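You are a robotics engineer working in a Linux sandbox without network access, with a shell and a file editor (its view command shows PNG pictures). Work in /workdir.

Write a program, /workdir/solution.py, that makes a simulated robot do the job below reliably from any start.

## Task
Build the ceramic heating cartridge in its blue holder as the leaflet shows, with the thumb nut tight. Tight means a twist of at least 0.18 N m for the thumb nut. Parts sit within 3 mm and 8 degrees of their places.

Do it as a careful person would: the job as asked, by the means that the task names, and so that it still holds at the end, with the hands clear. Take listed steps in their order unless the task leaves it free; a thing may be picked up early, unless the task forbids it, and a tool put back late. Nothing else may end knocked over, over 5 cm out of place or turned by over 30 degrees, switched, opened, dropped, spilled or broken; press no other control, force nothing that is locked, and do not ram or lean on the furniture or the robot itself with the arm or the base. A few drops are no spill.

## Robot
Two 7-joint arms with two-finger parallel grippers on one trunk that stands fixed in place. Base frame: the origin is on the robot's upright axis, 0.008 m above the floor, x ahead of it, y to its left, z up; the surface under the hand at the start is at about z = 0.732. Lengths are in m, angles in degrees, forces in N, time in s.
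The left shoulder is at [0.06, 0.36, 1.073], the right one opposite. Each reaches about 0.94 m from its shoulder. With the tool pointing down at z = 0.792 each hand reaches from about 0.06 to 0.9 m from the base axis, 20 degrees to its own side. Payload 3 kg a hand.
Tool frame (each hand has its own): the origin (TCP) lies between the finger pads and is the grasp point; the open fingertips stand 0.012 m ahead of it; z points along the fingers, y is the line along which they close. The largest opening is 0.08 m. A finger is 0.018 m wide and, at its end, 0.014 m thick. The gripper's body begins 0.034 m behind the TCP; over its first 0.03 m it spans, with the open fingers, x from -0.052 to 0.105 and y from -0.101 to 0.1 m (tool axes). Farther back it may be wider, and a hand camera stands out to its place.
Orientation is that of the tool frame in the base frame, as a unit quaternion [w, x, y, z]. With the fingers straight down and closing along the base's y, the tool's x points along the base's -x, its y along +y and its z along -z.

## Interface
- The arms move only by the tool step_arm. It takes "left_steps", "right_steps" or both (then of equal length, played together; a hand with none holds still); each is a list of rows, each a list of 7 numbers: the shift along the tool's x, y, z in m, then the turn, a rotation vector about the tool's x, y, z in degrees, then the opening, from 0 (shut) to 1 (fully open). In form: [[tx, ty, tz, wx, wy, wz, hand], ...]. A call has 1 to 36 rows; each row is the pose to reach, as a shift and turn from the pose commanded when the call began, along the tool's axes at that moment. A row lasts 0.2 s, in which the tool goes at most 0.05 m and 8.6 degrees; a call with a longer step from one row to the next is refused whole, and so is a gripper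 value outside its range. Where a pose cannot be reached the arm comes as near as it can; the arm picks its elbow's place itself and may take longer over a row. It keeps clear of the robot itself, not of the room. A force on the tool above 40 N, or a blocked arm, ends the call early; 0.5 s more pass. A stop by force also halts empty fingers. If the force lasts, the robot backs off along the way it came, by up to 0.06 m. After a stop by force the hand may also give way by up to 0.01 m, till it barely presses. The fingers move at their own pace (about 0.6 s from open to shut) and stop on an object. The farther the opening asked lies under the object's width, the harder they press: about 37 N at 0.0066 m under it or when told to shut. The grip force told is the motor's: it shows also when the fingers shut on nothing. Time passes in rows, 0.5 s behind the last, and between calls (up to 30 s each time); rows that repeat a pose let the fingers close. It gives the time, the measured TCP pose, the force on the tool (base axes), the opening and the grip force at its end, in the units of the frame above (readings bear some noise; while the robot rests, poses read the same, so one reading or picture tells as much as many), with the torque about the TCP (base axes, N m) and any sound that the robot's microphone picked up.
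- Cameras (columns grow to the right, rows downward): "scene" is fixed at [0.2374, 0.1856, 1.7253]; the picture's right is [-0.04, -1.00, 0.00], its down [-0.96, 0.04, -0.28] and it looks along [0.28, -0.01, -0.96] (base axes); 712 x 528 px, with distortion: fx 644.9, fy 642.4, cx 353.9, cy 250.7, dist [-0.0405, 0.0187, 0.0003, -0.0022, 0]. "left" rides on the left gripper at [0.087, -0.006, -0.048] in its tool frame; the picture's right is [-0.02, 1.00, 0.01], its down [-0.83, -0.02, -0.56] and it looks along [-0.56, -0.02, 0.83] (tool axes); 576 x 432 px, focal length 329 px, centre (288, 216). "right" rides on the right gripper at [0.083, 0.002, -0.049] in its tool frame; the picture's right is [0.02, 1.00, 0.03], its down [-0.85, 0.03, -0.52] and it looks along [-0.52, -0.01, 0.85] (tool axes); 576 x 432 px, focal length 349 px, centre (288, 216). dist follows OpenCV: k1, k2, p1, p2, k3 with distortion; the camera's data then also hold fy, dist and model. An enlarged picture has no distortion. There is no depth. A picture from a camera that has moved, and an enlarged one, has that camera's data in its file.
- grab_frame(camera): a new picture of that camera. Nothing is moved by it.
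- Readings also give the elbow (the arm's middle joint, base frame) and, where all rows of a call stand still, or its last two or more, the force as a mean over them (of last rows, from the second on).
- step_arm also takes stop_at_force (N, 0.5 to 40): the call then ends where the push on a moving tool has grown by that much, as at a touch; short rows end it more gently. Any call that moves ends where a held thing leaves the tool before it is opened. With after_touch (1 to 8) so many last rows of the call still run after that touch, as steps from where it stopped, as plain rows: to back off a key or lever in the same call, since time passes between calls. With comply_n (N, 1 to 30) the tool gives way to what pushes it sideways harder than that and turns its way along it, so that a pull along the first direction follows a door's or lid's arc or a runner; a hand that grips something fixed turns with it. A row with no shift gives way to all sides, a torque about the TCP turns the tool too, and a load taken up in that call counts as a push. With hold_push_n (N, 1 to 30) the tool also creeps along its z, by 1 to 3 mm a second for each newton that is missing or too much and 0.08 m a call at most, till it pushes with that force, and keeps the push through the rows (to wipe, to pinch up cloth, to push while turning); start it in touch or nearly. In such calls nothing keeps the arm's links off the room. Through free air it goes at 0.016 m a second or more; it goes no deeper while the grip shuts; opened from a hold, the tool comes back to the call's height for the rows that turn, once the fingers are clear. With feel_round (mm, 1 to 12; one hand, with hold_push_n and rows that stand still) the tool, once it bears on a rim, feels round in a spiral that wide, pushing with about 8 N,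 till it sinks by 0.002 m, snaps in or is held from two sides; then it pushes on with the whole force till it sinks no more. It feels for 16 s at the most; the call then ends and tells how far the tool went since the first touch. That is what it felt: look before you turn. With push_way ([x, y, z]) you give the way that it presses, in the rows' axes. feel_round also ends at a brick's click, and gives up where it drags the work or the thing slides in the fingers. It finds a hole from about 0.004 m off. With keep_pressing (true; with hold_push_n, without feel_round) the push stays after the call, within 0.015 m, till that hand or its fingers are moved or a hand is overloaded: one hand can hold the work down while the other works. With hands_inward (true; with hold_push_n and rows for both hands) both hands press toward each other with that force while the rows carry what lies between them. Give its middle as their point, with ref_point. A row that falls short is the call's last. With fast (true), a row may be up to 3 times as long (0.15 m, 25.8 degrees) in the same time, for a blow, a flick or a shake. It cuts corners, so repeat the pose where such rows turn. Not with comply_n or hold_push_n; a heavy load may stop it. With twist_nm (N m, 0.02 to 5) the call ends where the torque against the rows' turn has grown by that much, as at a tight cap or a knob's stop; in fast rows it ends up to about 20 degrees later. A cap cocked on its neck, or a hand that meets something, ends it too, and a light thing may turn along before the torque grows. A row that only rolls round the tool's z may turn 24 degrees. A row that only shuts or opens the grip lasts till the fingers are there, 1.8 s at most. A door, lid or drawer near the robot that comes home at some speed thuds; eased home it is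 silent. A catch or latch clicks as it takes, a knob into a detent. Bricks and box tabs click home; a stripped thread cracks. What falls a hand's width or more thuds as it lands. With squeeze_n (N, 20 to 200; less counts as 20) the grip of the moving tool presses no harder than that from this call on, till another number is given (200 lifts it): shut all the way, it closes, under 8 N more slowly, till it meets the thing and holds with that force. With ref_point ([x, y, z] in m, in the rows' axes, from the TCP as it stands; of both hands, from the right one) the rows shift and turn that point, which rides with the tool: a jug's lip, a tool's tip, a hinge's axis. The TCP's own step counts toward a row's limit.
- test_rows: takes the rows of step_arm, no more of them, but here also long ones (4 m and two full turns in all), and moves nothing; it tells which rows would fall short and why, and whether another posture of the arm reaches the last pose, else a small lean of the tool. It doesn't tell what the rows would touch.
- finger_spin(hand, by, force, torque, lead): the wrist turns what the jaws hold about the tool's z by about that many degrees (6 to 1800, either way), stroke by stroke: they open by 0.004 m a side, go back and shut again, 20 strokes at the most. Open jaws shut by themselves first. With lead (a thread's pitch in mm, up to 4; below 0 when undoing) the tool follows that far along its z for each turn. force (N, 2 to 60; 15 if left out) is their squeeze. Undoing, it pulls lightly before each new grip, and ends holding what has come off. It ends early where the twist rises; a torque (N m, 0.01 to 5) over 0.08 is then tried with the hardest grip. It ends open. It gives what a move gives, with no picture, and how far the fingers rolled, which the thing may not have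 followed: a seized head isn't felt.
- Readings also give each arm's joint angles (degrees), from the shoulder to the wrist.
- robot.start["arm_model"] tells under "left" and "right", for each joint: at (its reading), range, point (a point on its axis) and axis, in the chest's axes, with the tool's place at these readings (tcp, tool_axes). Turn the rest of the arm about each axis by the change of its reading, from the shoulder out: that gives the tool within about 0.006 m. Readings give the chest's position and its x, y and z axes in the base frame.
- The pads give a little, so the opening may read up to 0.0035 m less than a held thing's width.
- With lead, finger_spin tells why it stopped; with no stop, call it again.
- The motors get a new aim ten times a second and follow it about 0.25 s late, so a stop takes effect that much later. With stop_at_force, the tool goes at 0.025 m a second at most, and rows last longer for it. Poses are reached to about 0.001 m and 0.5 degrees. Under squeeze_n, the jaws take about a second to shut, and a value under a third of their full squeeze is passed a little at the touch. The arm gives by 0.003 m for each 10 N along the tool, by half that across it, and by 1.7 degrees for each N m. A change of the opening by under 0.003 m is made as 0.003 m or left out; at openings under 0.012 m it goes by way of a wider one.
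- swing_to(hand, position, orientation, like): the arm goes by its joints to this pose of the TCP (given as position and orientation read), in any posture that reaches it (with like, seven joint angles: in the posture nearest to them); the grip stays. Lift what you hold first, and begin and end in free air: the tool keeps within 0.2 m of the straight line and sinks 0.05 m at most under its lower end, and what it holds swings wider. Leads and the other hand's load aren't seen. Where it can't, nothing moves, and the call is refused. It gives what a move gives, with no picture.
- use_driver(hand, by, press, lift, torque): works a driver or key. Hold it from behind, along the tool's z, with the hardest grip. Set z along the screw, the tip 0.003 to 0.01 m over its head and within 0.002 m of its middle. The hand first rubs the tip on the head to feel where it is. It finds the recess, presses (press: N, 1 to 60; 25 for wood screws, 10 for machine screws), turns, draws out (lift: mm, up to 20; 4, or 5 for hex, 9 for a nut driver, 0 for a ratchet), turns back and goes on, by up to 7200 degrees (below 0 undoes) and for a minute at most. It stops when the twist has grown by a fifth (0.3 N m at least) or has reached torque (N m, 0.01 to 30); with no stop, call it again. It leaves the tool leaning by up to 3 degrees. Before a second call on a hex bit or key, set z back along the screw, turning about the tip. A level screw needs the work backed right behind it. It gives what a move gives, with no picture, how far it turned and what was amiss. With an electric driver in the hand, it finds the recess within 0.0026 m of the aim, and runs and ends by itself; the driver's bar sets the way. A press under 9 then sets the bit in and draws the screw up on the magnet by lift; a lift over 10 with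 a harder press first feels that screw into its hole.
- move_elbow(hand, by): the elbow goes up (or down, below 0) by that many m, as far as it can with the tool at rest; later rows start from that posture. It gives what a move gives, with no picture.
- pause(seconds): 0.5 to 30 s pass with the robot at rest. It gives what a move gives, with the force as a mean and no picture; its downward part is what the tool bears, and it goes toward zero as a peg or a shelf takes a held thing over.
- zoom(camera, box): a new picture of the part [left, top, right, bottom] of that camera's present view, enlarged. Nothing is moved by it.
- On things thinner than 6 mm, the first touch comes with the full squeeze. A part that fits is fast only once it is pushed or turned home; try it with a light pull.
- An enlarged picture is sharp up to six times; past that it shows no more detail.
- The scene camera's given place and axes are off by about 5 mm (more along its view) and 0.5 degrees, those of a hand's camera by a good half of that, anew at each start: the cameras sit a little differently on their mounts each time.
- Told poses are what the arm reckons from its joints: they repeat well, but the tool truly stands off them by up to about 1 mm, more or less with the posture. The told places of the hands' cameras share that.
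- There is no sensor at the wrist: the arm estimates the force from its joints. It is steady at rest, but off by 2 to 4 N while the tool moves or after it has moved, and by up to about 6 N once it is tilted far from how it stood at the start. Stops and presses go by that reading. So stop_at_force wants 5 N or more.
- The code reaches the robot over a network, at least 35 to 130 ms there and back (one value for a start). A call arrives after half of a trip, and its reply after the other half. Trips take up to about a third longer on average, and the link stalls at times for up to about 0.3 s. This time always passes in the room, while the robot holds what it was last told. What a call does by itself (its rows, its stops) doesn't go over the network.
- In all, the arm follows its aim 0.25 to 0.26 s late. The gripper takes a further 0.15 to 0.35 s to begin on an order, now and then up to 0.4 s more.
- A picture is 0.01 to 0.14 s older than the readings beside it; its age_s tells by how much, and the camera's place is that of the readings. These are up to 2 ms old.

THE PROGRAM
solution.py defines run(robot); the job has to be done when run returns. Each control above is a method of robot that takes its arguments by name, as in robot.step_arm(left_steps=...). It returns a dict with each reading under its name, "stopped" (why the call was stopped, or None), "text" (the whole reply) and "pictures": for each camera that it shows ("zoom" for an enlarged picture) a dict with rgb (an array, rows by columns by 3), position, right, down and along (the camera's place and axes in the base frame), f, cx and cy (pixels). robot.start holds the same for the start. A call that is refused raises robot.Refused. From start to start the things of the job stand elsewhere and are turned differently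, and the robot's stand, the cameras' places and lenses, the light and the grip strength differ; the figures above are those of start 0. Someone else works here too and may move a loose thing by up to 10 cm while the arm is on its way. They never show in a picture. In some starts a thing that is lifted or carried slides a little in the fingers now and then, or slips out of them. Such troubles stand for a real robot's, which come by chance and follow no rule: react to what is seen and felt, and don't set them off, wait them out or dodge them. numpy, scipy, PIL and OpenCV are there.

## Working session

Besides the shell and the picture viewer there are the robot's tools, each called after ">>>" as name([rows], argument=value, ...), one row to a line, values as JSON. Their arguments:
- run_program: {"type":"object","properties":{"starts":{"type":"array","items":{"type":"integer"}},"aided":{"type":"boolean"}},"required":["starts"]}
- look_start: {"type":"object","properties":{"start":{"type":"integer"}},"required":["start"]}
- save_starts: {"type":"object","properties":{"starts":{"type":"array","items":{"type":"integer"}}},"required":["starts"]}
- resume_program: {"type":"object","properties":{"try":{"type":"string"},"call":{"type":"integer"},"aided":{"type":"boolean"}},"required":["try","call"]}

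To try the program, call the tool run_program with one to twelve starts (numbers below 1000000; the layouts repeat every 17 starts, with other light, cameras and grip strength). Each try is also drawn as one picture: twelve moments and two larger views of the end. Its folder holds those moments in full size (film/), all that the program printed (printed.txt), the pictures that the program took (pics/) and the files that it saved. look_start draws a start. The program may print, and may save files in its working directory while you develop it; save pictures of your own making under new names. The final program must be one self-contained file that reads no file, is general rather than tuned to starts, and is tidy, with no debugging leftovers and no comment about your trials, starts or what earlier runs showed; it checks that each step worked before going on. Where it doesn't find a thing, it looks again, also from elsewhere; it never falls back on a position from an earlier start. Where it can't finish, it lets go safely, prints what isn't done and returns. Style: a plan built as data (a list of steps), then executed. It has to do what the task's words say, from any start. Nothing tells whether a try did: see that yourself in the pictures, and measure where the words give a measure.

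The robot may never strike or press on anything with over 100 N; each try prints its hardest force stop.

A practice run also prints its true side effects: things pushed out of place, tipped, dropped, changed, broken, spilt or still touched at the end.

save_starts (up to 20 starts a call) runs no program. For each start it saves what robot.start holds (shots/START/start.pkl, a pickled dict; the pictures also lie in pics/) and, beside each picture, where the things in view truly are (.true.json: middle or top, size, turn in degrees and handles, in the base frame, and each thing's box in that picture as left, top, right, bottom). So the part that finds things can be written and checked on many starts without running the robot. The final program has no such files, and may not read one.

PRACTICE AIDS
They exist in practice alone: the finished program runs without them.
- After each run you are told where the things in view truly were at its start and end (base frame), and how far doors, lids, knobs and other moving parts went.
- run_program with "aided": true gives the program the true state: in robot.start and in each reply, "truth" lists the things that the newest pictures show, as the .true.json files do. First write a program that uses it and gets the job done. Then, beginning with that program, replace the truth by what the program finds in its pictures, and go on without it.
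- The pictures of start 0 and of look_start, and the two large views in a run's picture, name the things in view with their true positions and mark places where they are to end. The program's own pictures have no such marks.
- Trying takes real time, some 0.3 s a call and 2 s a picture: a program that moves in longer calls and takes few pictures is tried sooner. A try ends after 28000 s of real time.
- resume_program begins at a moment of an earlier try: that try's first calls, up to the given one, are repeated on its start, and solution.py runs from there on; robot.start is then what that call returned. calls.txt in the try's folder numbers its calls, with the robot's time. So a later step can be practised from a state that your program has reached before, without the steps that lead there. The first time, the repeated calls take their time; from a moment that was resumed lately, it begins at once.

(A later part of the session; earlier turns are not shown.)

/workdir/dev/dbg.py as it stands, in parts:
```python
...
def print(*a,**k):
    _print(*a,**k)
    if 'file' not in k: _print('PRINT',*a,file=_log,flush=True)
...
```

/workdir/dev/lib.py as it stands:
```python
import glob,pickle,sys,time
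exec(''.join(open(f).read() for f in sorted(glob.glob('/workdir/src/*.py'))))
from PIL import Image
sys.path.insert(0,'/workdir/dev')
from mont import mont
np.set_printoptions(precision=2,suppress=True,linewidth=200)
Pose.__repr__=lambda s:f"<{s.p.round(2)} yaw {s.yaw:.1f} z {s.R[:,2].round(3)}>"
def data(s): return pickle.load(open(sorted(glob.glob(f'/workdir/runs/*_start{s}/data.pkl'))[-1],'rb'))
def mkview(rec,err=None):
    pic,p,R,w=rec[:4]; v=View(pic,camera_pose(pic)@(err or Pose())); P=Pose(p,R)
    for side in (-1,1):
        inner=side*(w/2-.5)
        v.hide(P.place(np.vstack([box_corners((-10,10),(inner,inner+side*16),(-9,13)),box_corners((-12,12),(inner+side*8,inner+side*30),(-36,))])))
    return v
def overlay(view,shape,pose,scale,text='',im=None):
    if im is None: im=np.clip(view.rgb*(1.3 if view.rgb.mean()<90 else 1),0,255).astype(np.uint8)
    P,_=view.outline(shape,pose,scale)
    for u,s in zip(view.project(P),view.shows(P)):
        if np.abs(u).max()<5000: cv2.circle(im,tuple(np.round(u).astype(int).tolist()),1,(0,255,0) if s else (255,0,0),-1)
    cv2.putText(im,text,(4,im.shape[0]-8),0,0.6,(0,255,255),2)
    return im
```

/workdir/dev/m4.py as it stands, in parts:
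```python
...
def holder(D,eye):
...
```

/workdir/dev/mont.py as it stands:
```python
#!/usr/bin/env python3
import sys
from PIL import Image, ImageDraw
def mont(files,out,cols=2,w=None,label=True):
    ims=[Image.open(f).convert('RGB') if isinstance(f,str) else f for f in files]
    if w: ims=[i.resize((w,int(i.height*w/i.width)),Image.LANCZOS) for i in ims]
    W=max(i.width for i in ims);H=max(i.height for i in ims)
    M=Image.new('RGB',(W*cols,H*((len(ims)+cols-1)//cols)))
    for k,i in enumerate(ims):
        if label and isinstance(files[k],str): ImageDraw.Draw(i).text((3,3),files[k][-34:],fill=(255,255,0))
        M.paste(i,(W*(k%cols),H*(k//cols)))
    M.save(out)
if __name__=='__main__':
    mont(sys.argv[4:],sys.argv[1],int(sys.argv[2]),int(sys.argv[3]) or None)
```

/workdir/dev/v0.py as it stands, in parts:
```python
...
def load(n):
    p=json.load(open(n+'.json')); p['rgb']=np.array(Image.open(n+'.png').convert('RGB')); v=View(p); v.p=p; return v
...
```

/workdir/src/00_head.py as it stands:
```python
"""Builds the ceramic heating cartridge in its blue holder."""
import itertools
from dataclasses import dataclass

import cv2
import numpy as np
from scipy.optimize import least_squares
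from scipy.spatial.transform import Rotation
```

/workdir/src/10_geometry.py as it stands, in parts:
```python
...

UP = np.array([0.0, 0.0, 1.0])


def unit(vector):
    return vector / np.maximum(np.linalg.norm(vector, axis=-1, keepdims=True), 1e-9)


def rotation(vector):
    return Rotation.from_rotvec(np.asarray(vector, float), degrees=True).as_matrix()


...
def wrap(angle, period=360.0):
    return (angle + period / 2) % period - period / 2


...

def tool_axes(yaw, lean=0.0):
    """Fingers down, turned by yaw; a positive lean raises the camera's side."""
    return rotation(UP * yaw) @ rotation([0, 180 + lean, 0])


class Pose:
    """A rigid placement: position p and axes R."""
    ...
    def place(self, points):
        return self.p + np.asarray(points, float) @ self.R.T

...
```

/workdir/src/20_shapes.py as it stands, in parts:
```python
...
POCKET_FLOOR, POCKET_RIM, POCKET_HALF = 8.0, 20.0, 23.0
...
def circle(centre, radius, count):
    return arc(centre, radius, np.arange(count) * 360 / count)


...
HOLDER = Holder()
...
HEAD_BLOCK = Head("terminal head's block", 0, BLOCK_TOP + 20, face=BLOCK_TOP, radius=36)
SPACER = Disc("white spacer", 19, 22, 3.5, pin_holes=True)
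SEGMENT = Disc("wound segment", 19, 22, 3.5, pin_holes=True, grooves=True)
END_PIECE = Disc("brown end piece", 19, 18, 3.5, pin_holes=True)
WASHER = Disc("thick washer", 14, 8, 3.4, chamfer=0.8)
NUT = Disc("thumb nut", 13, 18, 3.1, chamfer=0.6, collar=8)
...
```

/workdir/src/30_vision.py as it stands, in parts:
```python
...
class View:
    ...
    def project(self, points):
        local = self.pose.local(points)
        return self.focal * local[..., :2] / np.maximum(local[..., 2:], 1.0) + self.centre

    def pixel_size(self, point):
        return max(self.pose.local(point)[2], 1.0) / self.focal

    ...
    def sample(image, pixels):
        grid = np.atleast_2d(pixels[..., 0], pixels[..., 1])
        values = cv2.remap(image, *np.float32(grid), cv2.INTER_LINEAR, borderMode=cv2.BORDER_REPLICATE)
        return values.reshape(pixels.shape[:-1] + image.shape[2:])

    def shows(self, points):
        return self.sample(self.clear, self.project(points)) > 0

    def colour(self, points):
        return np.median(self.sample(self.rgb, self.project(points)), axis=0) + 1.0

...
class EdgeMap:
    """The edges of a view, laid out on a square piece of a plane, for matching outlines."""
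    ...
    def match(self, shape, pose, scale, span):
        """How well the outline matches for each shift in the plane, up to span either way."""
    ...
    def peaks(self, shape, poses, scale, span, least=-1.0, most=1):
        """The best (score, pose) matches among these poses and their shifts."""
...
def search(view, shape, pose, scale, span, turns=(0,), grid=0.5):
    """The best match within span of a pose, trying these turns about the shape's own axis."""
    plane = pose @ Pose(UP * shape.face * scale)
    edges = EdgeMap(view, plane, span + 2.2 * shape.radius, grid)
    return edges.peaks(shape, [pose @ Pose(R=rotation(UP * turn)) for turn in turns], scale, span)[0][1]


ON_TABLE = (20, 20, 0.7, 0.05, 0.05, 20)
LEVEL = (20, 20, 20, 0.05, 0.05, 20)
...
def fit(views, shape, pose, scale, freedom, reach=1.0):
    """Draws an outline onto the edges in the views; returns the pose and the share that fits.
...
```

View /tmp/m.png

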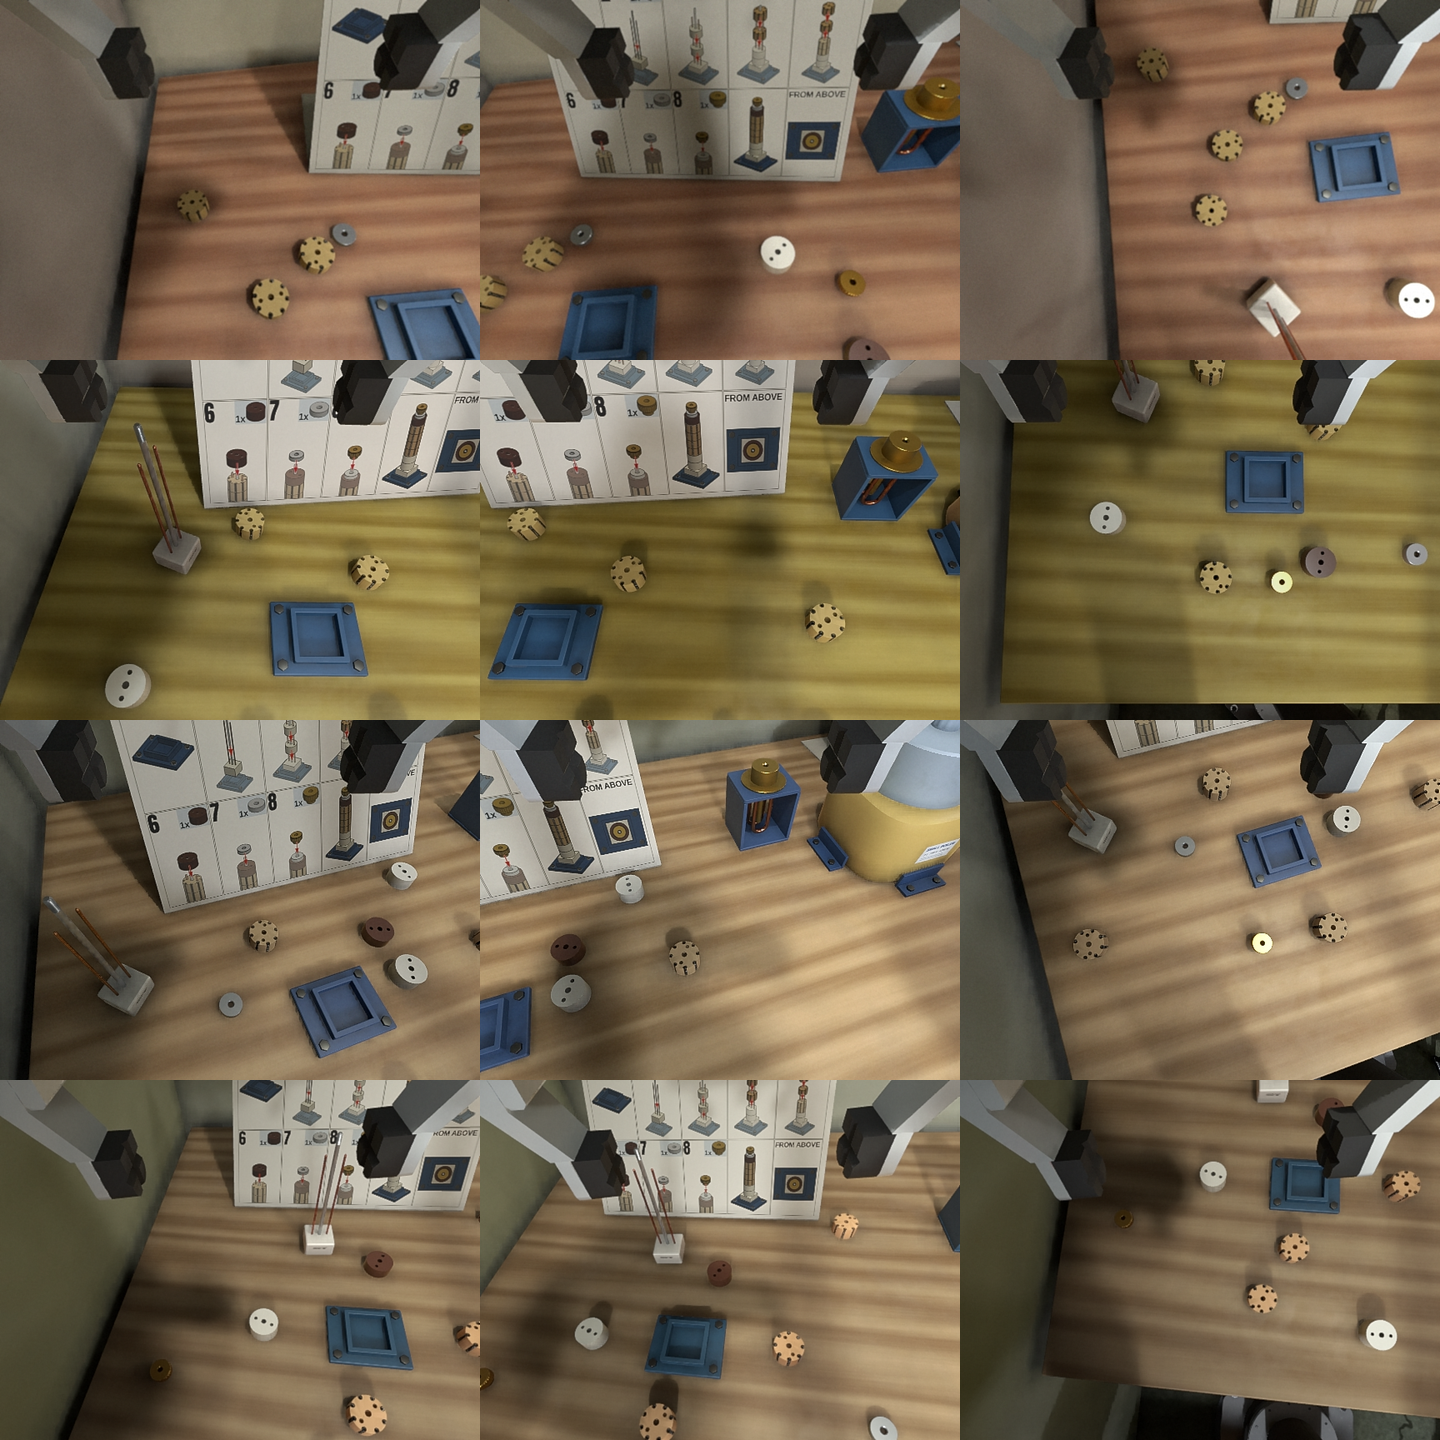

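```bash
cd /workdir && cat > src/32_finding.py <<'EOF'


# ---------------------------------------------------------------- finding things

def blue_patches(view, height):
    """The middles of the blue patches in a view, taken to lie at that height."""
    tone = np.log(cv2.GaussianBlur(view.rgb, (0, 0), 2) + np.float32(8))
    blueness = tone[..., 2] - tone[..., 0]
    blue = (blueness > np.median(blueness) + 0.55) & (blueness > 0.1) & (view.clear > 0)
    _, _, stats, middles = cv2.connectedComponentsWithStats(np.uint8(blue))
    return [view.meet(middle, height) for middle in middles[1:][stats[1:, cv2.CC_STAT_AREA] > 1200]]


def find_holder(views):
    """The holder's pose and a first value of the kit's scale, or None."""
    matches = []
    for view in views:
        for spot in blue_patches(view, BENCH_HEIGHT + POCKET_FLOOR):
            edges = EdgeMap(view, Pose(spot), 110, 2.0)
            poses = [Pose(spot - UP * POCKET_FLOOR, rotation(UP * yaw)) for yaw in range(0, 180, 4)]
            matches += [(*edges.peaks(HOLDER, poses, scale, 24)[0], scale, view)
                        for scale in np.arange(0.87, 1.16, 0.035)]
    if not matches:
        return None
    _, pose, scale, view = max(matches, key=lambda match: match[0])
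    fits = []
    for farther in np.arange(0.92, 1.081, 0.01):
        guess = Pose(view.pose.p + (pose.p - view.pose.p) * farther, pose.R)
        fits.append((*fit(views, HOLDER, guess, scale * farther, LEVEL, 3.0), scale * farther))
    pose, support, scale = max(fits, key=lambda found: found[1])
    return (pose, scale) if support > 0.5 else None


def find_bench_edge(views, holder, outward):
    """How far the bench's top runs on from the holder that way, as far as the views show it."""
    distances = np.arange(150, 520, 2.0)
    points = holder.p + distances[:, None, None] * outward + np.outer(np.arange(-200, 160, 4), np.cross(UP, outward))
    steps = []
    for view in views:
        field = np.where(view.shows(points)[..., None], view.sample(view.field, view.project(points)), np.nan)
        steps.append(field[4:] - field[:-4])
    steps = np.ma.masked_invalid(np.hstack(steps))
    strength = np.linalg.norm(np.ma.median(steps, axis=1).filled(0), axis=1) * (steps[..., 0].count(axis=1) > 50)
    first = np.argmax(strength > 0.5 * strength.max())
    return distances[first + 2 + np.argmax(strength[first:first + 5])] if strength.max() > 0.08 else None


def raised_points(view, others, bench):
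    """The edge points of a view that the other views show to stand high above the bench."""
    slope = sum(abs(cv2.Sobel(view.field, -1, *order)).sum(axis=2) for order in ((1, 0), (0, 1)))
    slope *= cv2.erode(view.clear, np.ones((15, 15), np.uint8))
    pixels = np.argwhere((slope == cv2.dilate(slope, np.ones((5, 5)))) & (slope > 0.7))[:, ::-1]
    patches = pixels[:, None] + np.mgrid[-4:5:2, -4:5:2].reshape(2, -1).T.astype(float)

    def texture(source, where):
        values = source.sample(source.field, where)
        return unit((values - values.mean(axis=1, keepdims=True)).reshape(len(where), -1))

    own, eye = texture(view, patches), view.pose.p[2]
    heights = eye - 1 / np.linspace(1 / (eye - bench + 40), 1 / (eye - bench - 230), 130)
    likeness = np.array([np.min([np.sum(own * texture(other, other.project(view.meet(patches, height))), axis=1)
                                 for other in others], axis=0) for height in heights])
    best = likeness.argmax(axis=0)
    rival = np.where(abs(np.arange(len(heights))[:, None] - best) > 5, likeness, -1).max(axis=0)
    sure = (likeness.max(axis=0) > np.maximum(0.85, 1 - 0.5 * (1 - rival))) & (best < len(heights) - 1)
    points = view.meet(pixels[sure], heights[best[sure], None])
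    return points[points[:, 2] > bench + 33]


def leaning_sheet(points, bench):
    """Points all over the leaning sheet that most of these lie on, and which of these do."""
    trios = points[np.random.default_rng(0).integers(len(points), size=(300, 3))]
    normals = unit(np.cross(trios[:, 1] - trios[:, 0], trios[:, 2] - trios[:, 0]))
    near = abs(points @ normals.T - np.sum(trios[:, 0] * normals, axis=1)) < 5
    on_it = near[:, np.argmax(near.sum(axis=0) * (abs(abs(normals[:, 2]) - 0.55) < 0.35))]
    if on_it.sum() < 60:
        return np.empty((0, 3)), np.zeros(len(points), bool)
    middle = points[on_it].mean(axis=0)
    normal = np.linalg.svd(points[on_it] - middle, full_matrices=False)[2][2]
    along = unit(np.cross(UP, normal))
    rise, spread = np.cross(normal, along), np.sort((points[on_it] - middle) @ along)
    spread = max(np.split(spread, np.flatnonzero(np.diff(spread) > 35) + 1), key=len)
    return np.array([middle + along * aside + rise * (bench + height - middle[2]) / rise[2]
                     for aside in np.linspace(spread[0] - 8, spread[-1] + 8, 26)
                     for height in np.geomspace(40, 330, 16) - 38]), on_it


def find_fixtures(views, bench, head):
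    """Balls (x, y, z, radius) over the leaflet and whatever else stands high on the bench."""
    points = np.vstack([raised_points(view, (before, after), bench)
                        for before, view, after in zip(views, views[1:], views[2:])])
    points = points[np.hypot(*(points - head.p)[:, :2].T) > 45]
    points = points[KDTree(points).query_ball_point(points, 15, return_length=True) >= 5]
    if not len(points):
        return np.empty((0, 4))
    sheet, on_it = leaning_sheet(points, bench)
    rest = points[~on_it]
    rest = rest[KDTree(sheet).query(rest)[0] > 25]
    rest = rest[np.unique(rest // 14, axis=0, return_index=True)[1]]
    return np.vstack([balls(sheet, 5), balls(rest, 12)])
EOF
python3 - <<'EOF'
import re
def sub(f,a,b):
    s=open(f).read(); assert a in s,(f,a); open(f,'w').write(s.replace(a,b,1))
sub('/workdir/src/30_vision.py','''    def pixel_size(''','''    def meet(self, pixels, height):
        """Where the lines of sight through these pixels reach that height."""
        ray = np.insert(pixels - self.centre, 2, self.focal, axis=-1) @ self.pose.R.T
        return self.pose.p + ray * (height - self.pose.p[2]) / np.minimum(ray[..., 2:], -1.0)

    def pixel_size(''')
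sub('/workdir/src/00_head.py','from scipy.spatial.transform','from scipy.spatial import KDTree\nfrom scipy.spatial.transform')
sub('/workdir/src/10_geometry.py','def tool_axes','''def balls(centres, radius):
    return np.insert(np.asarray(centres, float), 3, radius, axis=1)


def tool_axes''')
sub('/workdir/src/10_geometry.py','UP = np.array([0.0, 0.0, 1.0])\n','UP = np.array([0.0, 0.0, 1.0])\nBENCH_HEIGHT = 732.0  # roughly; it is measured at run time\n')
EOF
cat > /tmp/a.py <<'EOF'
exec(open('/workdir/dev/lib.py').read())
ims=[]; OUT={}
for s in range(10,27):
    D=data(s); h=[t for t in D['truth'] if t['name']=='terminal head'][0]; Z=h['foot_top_z'][0]*1e3; s0=h['size'][2]/.2
    V=[mkview(r) for r in D['wide']]; t0=time.time()
    H,sc=find_holder(V); t1=time.time()
    out=H.R[:,0]*np.sign(H.R[1,0]); e=find_bench_edge(V,H,out); e2=find_bench_edge(V,H,np.cross(UP,out)); t2=time.time()
    F=find_fixtures(V[:7],H.p[2],Pose(np.array(h['centre'])*1e3)); t3=time.time()
    print(s,H,'dZ %.1f ds %.3f'%(H.p[2]-Z,sc-s0),'sup %.2f'%fit(V,HOLDER,H,sc,LEVEL)[1],'edge',e,e2,'shoulder gap %.0f'%(370-(np.array([60,360,0])-H.p)@out),len(F),np.diff([t0,t1,t2,t3]))
    OUT[s]=(H.p,H.R,sc,e,F)
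    x,y=np.meshgrid(np.arange(1150,200,-3.),np.arange(800,-700,-3.),indexing='ij'); P=np.dstack([x,y,0*x+H.p[2]])
    acc=np.zeros(x.shape+(3,),np.uint8)
    for v in V[7:]+V[:1]+V[6:7]+V[3:4]: m=v.shows(P); acc[m]=v.sample(v.rgb,v.project(P))[m]
    px=lambda p:(int((800-p[1])/3),int((1150-p[0])/3))
    for f in F: cv2.circle(acc,px(f),1,(int(f[2]-Z),255-int(f[2]-Z),255*int(f[3]>6)),-1)
    for t in D['truth']:
        if 'leaflet' in t['name'] or t['name'] in('copper short element','small boiler'):
            c=Pose(np.array(t['centre'])*1e3,rotation(UP*t['yaw'])).place(np.array([[1,1,0],[1,-1,0],[-1,-1,0],[-1,1,0]])*np.array(t['size'])*500)
            cv2.polylines(acc,[np.array([px(p) for p in c])],True,(255,255,0))
    ims.append(Image.fromarray(acc))
pickle.dump(OUT,open('/tmp/out.pkl','wb'))
mont(ims[:16],'/tmp/m.png',4)
EOF
python3 /tmp/a.py
```

```text
10 <[508.63 223.36 751.31] yaw 95.5 z [-0.  0.  1.]> dZ 2.3 ds -0.010 sup 0.83 edge 348.0 298.0 shoulder gap 191 447 [23.1   0.06  2.  ]
11 <[564.68 380.76 742.94] yaw 100.5 z [-0.  0.  1.]> dZ 3.9 ds -0.005 sup 0.87 edge 348.0 300.0 shoulder gap 298 443 [27.64  0.06  2.27]
12 <[511.22 215.86 737.9 ] yaw 95.4 z [0. 0. 1.]> dZ 1.9 ds -0.010 sup 0.77 edge 348.0 194.0 shoulder gap 184 428 [21.51  0.05  3.05]
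13 <[550.68 237.77 749.72] yaw 89.0 z [-0.  0.  1.]> dZ 3.7 ds -0.005 sup 0.74 edge 348.0 298.0 shoulder gap 256 442 [27.55  0.05  2.45]
14 <[574.54 199.42 743.66] yaw 92.9 z [0. 0. 1.]> dZ 2.7 ds -0.004 sup 0.87 edge 348.0 298.0 shoulder gap 184 418 [19.96  0.06  2.88]
15 <[564.57 355.4  744.44] yaw 104.7 z [ 0. -0.  1.]> dZ 3.4 ds -0.010 sup 0.68 edge 348.0 298.0 shoulder gap 237 426 [27.91  0.06  2.64]
16 <[614.56  75.02 733.91] yaw 82.0 z [-0.  0.  1.]> dZ -2.1 ds -0.005 sup 0.84 edge 350.0 302.0 shoulder gap 164 416 [15.16  0.06  2.12]
17 <[537.86 211.86 732.82] yaw 92.1 z [0. 0. 1.]> dZ 0.8 ds -0.005 sup 0.94 edge 348.0 158.0 shoulder gap 204 445 [30.08  0.06  2.3 ]
18 <[579.71 316.05 740.42] yaw 101.0 z [ 0. -0.  1.]> dZ 2.4 ds -0.017 sup 0.85 edge None 298.0 shoulder gap 228 456 [33.59  0.05  3.04]
19 <[617.06 164.56 734.76] yaw 80.9 z [-0. -0.  1.]> dZ 3.8 ds -0.020 sup 0.78 edge 348.0 298.0 shoulder gap 266 420 [21.8   0.06  2.09]
20 <[612.14 168.8  750.04] yaw 86.3 z [0. 0. 1.]> dZ 4.0 ds -0.009 sup 0.84 edge 348.0 298.0 shoulder gap 214 416 [18.05  0.06  2.61]
21 <[595.43 221.05 734.28] yaw 89.9 z [-0. -0.  1.]> dZ 0.3 ds -0.010 sup 0.83 edge 348.0 300.0 shoulder gap 232 421 [21.39  0.06  2.32]
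22 <[580.17 176.22 753.6 ] yaw 84.4 z [-0. -0.  1.]> dZ 6.6 ds -0.013 sup 0.69 edge 350.0 294.0 shoulder gap 238 430 [23.84  0.06  2.44]
23 <[551.77 330.89 743.31] yaw 104.4 z [ 0. -0.  1.]> dZ 8.3 ds -0.002 sup 0.73 edge 350.0 298.0 shoulder gap 220 429 [18.42  0.05  2.06]
24 <[638.72  52.78 746.77] yaw 79.5 z [-0.  0.  1.]> dZ 1.8 ds -0.015 sup 0.81 edge 344.0 300.0 shoulder gap 173 418 [17.72  0.05  1.42]
25 <[646.47  89.16 726.88] yaw 83.5 z [0. 0. 1.]> dZ -3.1 ds -0.010 sup 0.77 edge 348.0 302.0 shoulder gap 167 416 [19.49  0.05  2.52]
26 <[592.33 258.94 748.92] yaw 98.3 z [ 0. -0.  1.]> dZ 5.9 ds -0.013 sup 0.67 edge 348.0 298.0 shoulder gap 194 423 [19.06  0.05  1.82]
```

View /tmp/m.png

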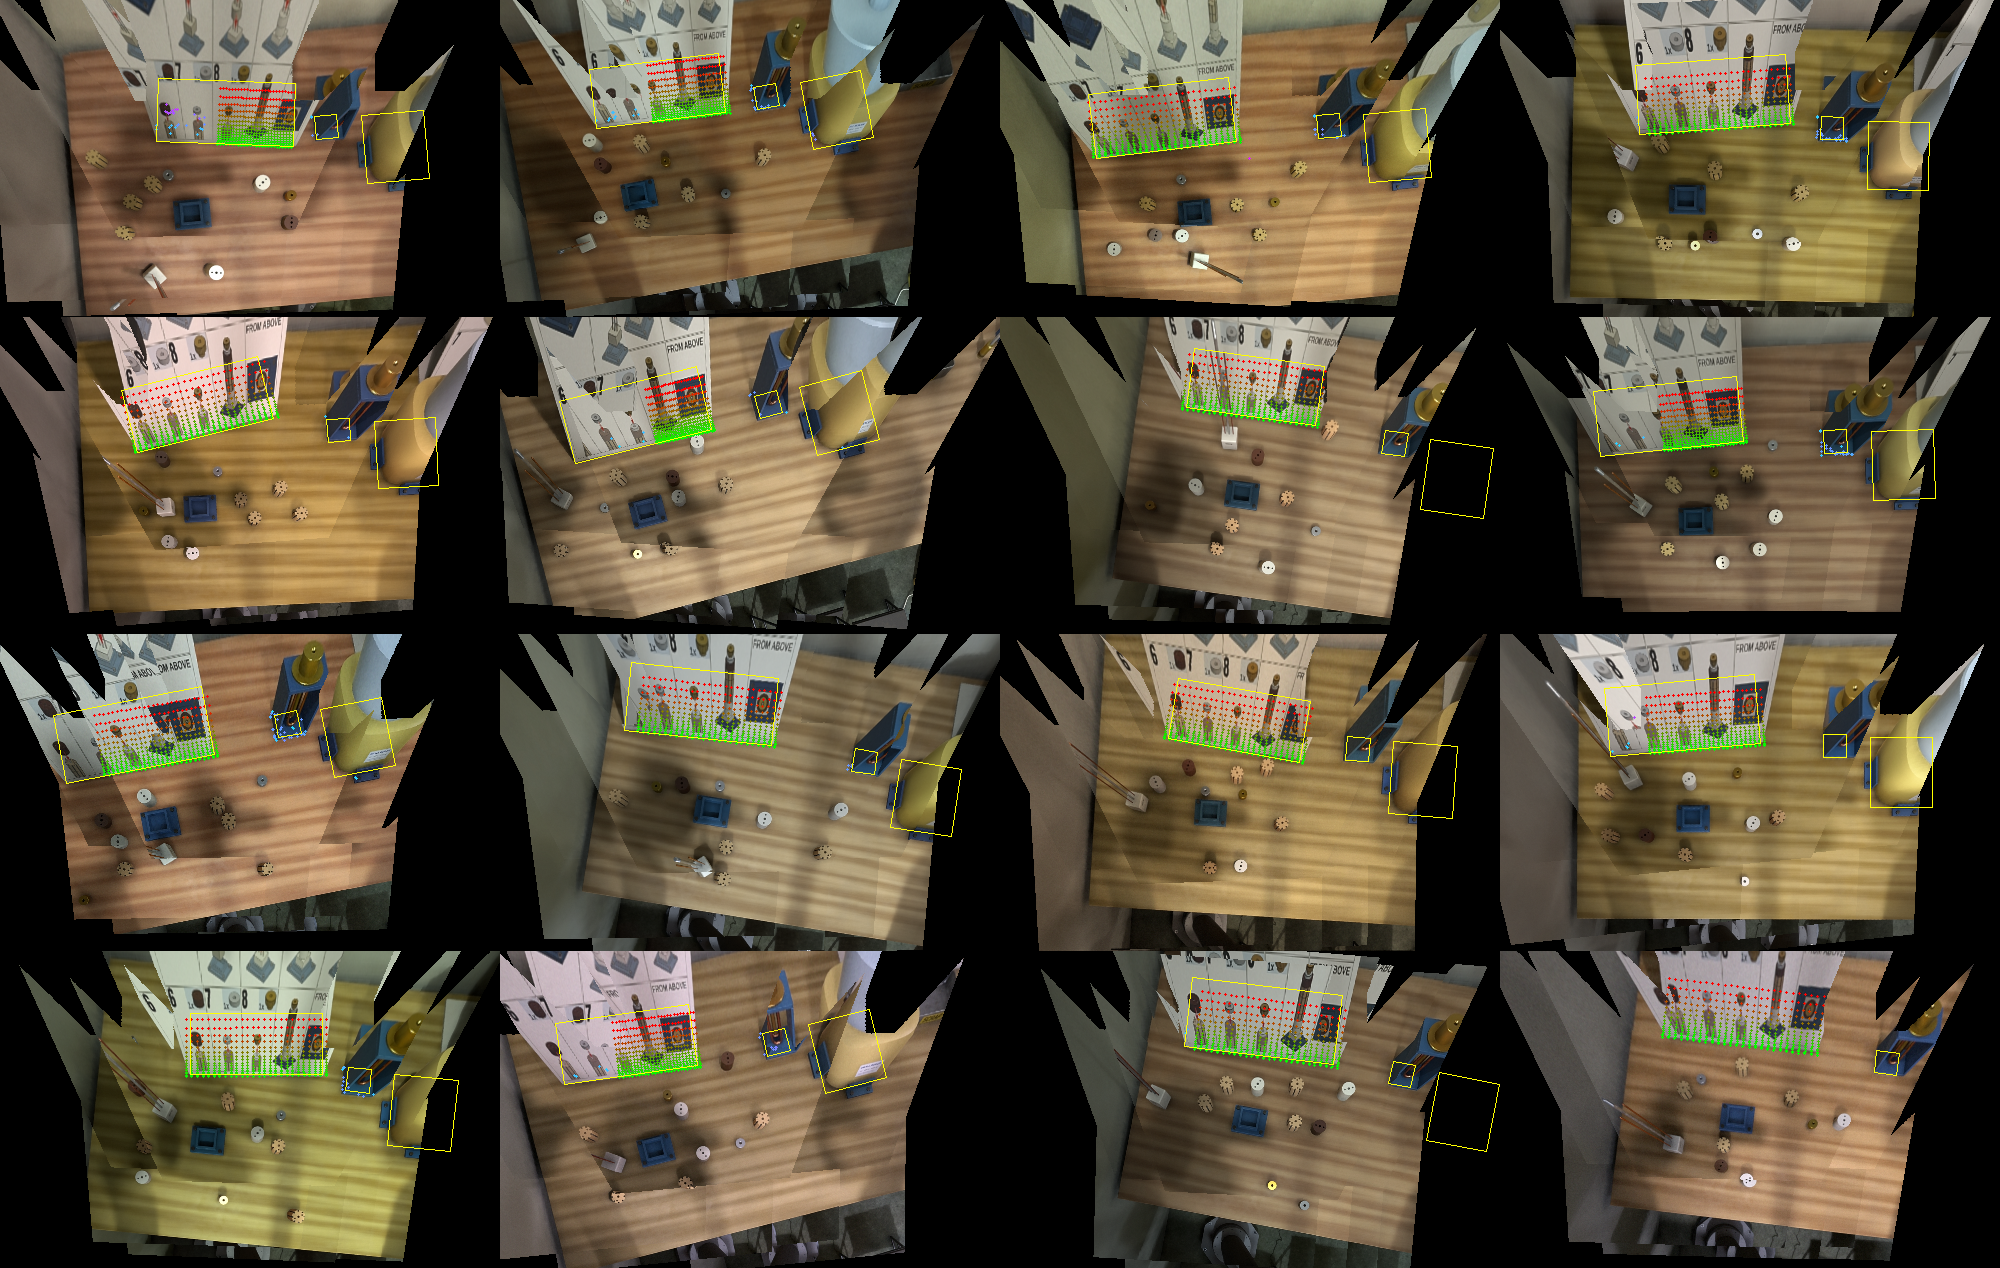

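```bash
cd /workdir && cat > /tmp/a.py <<'EOF'
exec(open('/workdir/dev/lib.py').read())
cv2.setNumThreads(1)
from multiprocessing import Pool
SH=[SPACER,SEGMENT,END_PIECE,WASHER,NUT,HEAD_BLOCK]
def job(s):
    D=data(s) if s>9 else pickle.load(open(f'/workdir/old/data{s}.pkl','rb'))
    h=[t for t in D['truth'] if t['name']=='terminal head'][0]; Z=h['foot_top_z'][0]*1e3; s0=h['size'][2]/.2; out=[]
    for n,r in enumerate(D['zoom']):
        v=mkview(r); t=r[4]; p=Pose([t['centre'][0]*1e3,t['centre'][1]*1e3,Z])
        if not v.shows(p.place(circle(UP*15,28,12)[:,:3])).all(): continue
        row=[]
        for sh in SH:
            plane=p@Pose(UP*sh.face*s0); e=EdgeMap(v,plane,15+2.2*sh.radius,.7)
            sc,q=e.peaks(sh,[p@Pose(R=rotation(UP*a)) for a in (range(0,180,8) if sh not in(WASHER,NUT) else (0,))],s0,15)[0]
            q,sup=fit([v],sh,q,s0,ON_TABLE,1.5)
            col=v.colour(q.place(circle(UP*sh.face,7.5,24)[:,:3]*s0)); bg=v.colour(q.place(circle(0*UP,38,40)[:,:3]*s0))
            row.append([sc,sup,*col,*bg,wrap(q.yaw-t['yaw'],180)])
        out.append((s,n,t['name'],np.array(row)))
    return out
t0=time.time()
with Pool(2) as P: R=sum(P.map(job,range(1,27)),[])
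pickle.dump(R,open('/tmp/cls.pkl','wb')); print(len(R),time.time()-t0)
for k,sh in enumerate(SH):
    A=np.array([r[3] for r in R if sh.name.startswith(r[2])]); print(sh.name,len(A))
    pc=lambda x:np.percentile(x,[0,5,50,95,100])
    print('  own score',pc(A[:,k,0]),'sup',pc(A[:,k,1]),'yawerr',pc(abs(A[:,k,8]))[2:])
    print('  max sup others',A[:,:,1].max(0),' min margin',(A[:,k,1:2]-A[:,:,1]).min(0))
    L=np.log(A[:,k,2:5]+8); B=np.log(A[:,k,5:8]+8)
    print('  r-g',pc(L[:,0]-L[:,1]),'g-b',pc(L[:,1]-L[:,2]),'rel g',pc(L[:,1]-B[:,1]))
EOF
OMP_NUM_THREADS=1 OPENBLAS_NUM_THREADS=1 python3 /tmp/a.py
```

```text
471 57.67911148071289
white spacer 86
  own score [0.55 0.64 0.75 0.82 0.85] sup [0.31 0.49 0.98 1.   1.  ] yawerr [0.32 0.9  1.79]
  max sup others [1.   0.76 0.91 0.29 0.29 0.31]  min margin [0.   0.01 0.03 0.14 0.16 0.08]
  r-g [-0.08 -0.05  0.02  0.11  0.13] g-b [-0.02 -0.    0.06  0.15  0.16] rel g [0.15 0.31 0.53 0.79 0.96]
wound segment 201
  own score [0.35 0.4  0.52 0.65 0.73] sup [0.27 0.43 0.74 0.85 0.96] yawerr [ 0.31 43.9  46.68]
  max sup others [0.91 0.96 0.88 0.48 0.51 0.44]  min margin [-0.29  0.   -0.26 -0.04  0.   -0.05]
  r-g [0.08 0.1  0.19 0.28 0.32] g-b [0.2  0.22 0.34 0.45 0.54] rel g [-0.09  0.07  0.29  0.51  0.64]
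brown end piece 42
  own score [0.56 0.59 0.74 0.8  0.83] sup [0.32 0.48 0.97 0.99 0.99] yawerr [0.19 0.66 0.68]
  max sup others [0.91 0.73 0.99 0.52 0.44 0.5 ]  min margin [-0.32 -0.21  0.    0.14  0.17  0.2 ]
  r-g [-0.01  0.13  0.29  0.4   0.41] g-b [-0.02  0.05  0.17  0.29  0.36] rel g [-0.94 -0.78 -0.54 -0.23  0.73]
thick washer 47
  own score [0.63 0.63 0.7  0.78 0.86] sup [0.48 0.49 0.67 0.87 1.  ] yawerr [57. 85. 90.]
  max sup others [0.36 0.35 0.31 1.   0.53 0.35]  min margin [0.27 0.14 0.23 0.   0.06 0.22]
  r-g [-0.09 -0.08 -0.02  0.07  0.09] g-b [-0.08 -0.07  0.03  0.09  0.1 ] rel g [-0.16 -0.15  0.03  0.48  0.83]
thumb nut 51
  own score [0.58 0.63 0.69 0.8  0.87] sup [0.42 0.52 0.73 0.89 0.92] yawerr [76.99 83.   83.  ]
  max sup others [0.42 0.44 0.4  0.83 0.92 0.45]  min margin [ 0.21  0.18  0.22 -0.3   0.    0.19]
  r-g [-0.    0.01  0.2   0.3   0.34] g-b [0.05 0.45 0.85 1.32 1.92] rel g [-0.58 -0.54 -0.23  0.7   0.77]
terminal head's block 44
  own score [0.47 0.52 0.64 0.7  0.72] sup [0.55 0.57 0.87 0.96 0.96] yawerr [0.32 0.82 2.79]
  max sup others [0.35 0.33 0.36 0.33 0.33 0.96]  min margin [0.37 0.37 0.31 0.37 0.35 0.  ]
  r-g [-0.07 -0.03  0.03  0.16  0.23] g-b [-0.04 -0.01  0.09  0.17  0.21] rel g [-0.11  0.04  0.41  0.57  0.62]
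```

```bash
cd /workdir && cat > /tmp/b.py <<'EOF'
exec(open('/workdir/dev/lib.py').read())
R=pickle.load(open('/tmp/cls.pkl','rb')); SH=[SPACER,SEGMENT,END_PIECE,WASHER,NUT,HEAD_BLOCK]
own=lambda r:[k for k,sh in enumerate(SH) if sh.name.startswith(r[2])][0]
print([(s,round(float(np.median([r[3][0,1] for r in R if r[0]==s and own(r)==0])),2)) for s in range(1,27)])
sel=[]
for k in range(6):
    rr=[r for r in R if own(r)==k]
    sel.append(min(rr,key=lambda r:r[3][k,1])); sel.append(min(rr,key=lambda r:r[3][k,1]-np.delete(r[3][:,1],k).max()))
ims=[]
for s,n,name,row in sel:
    D=data(s) if s>9 else pickle.load(open(f'/workdir/old/data{s}.pkl','rb'))
    h=[t for t in D['truth'] if t['name']=='terminal head'][0]; Z=h['foot_top_z'][0]*1e3; s0=h['size'][2]/.2
    r=D['zoom'][n]; v=mkview(r); t=r[4]; sh=SH[own((0,0,name))]; p=Pose([t['centre'][0]*1e3,t['centre'][1]*1e3,Z],rotation(UP*t['yaw']))
    q,sup=fit([v],sh,search(v,sh,p,s0,15),s0,ON_TABLE,1.5)
    ims.append(Image.fromarray(overlay(v,sh,q,s0,f'        {s} {sup:.2f} {row[:,1]}')[70:,88:488]))
mont(ims,'/tmp/m.png',4)
EOF
python3 /tmp/b.py 2>/dev/null
```

```text
[(1, 0.97), (2, 0.93), (3, 0.98), (4, 0.97), (5, 0.97), (6, 0.97), (7, 0.99), (8, 0.99), (9, 0.99), (10, 0.99), (11, 0.99), (12, 0.98), (13, 0.94), (14, 0.99), (15, 0.98), (16, 0.99), (17, 0.99), (18, 0.99), (19, 0.99), (20, 0.85), (21, 0.99), (22, 0.63), (23, 0.4), (24, 1.0), (25, 0.97), (26, 0.52)]
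```

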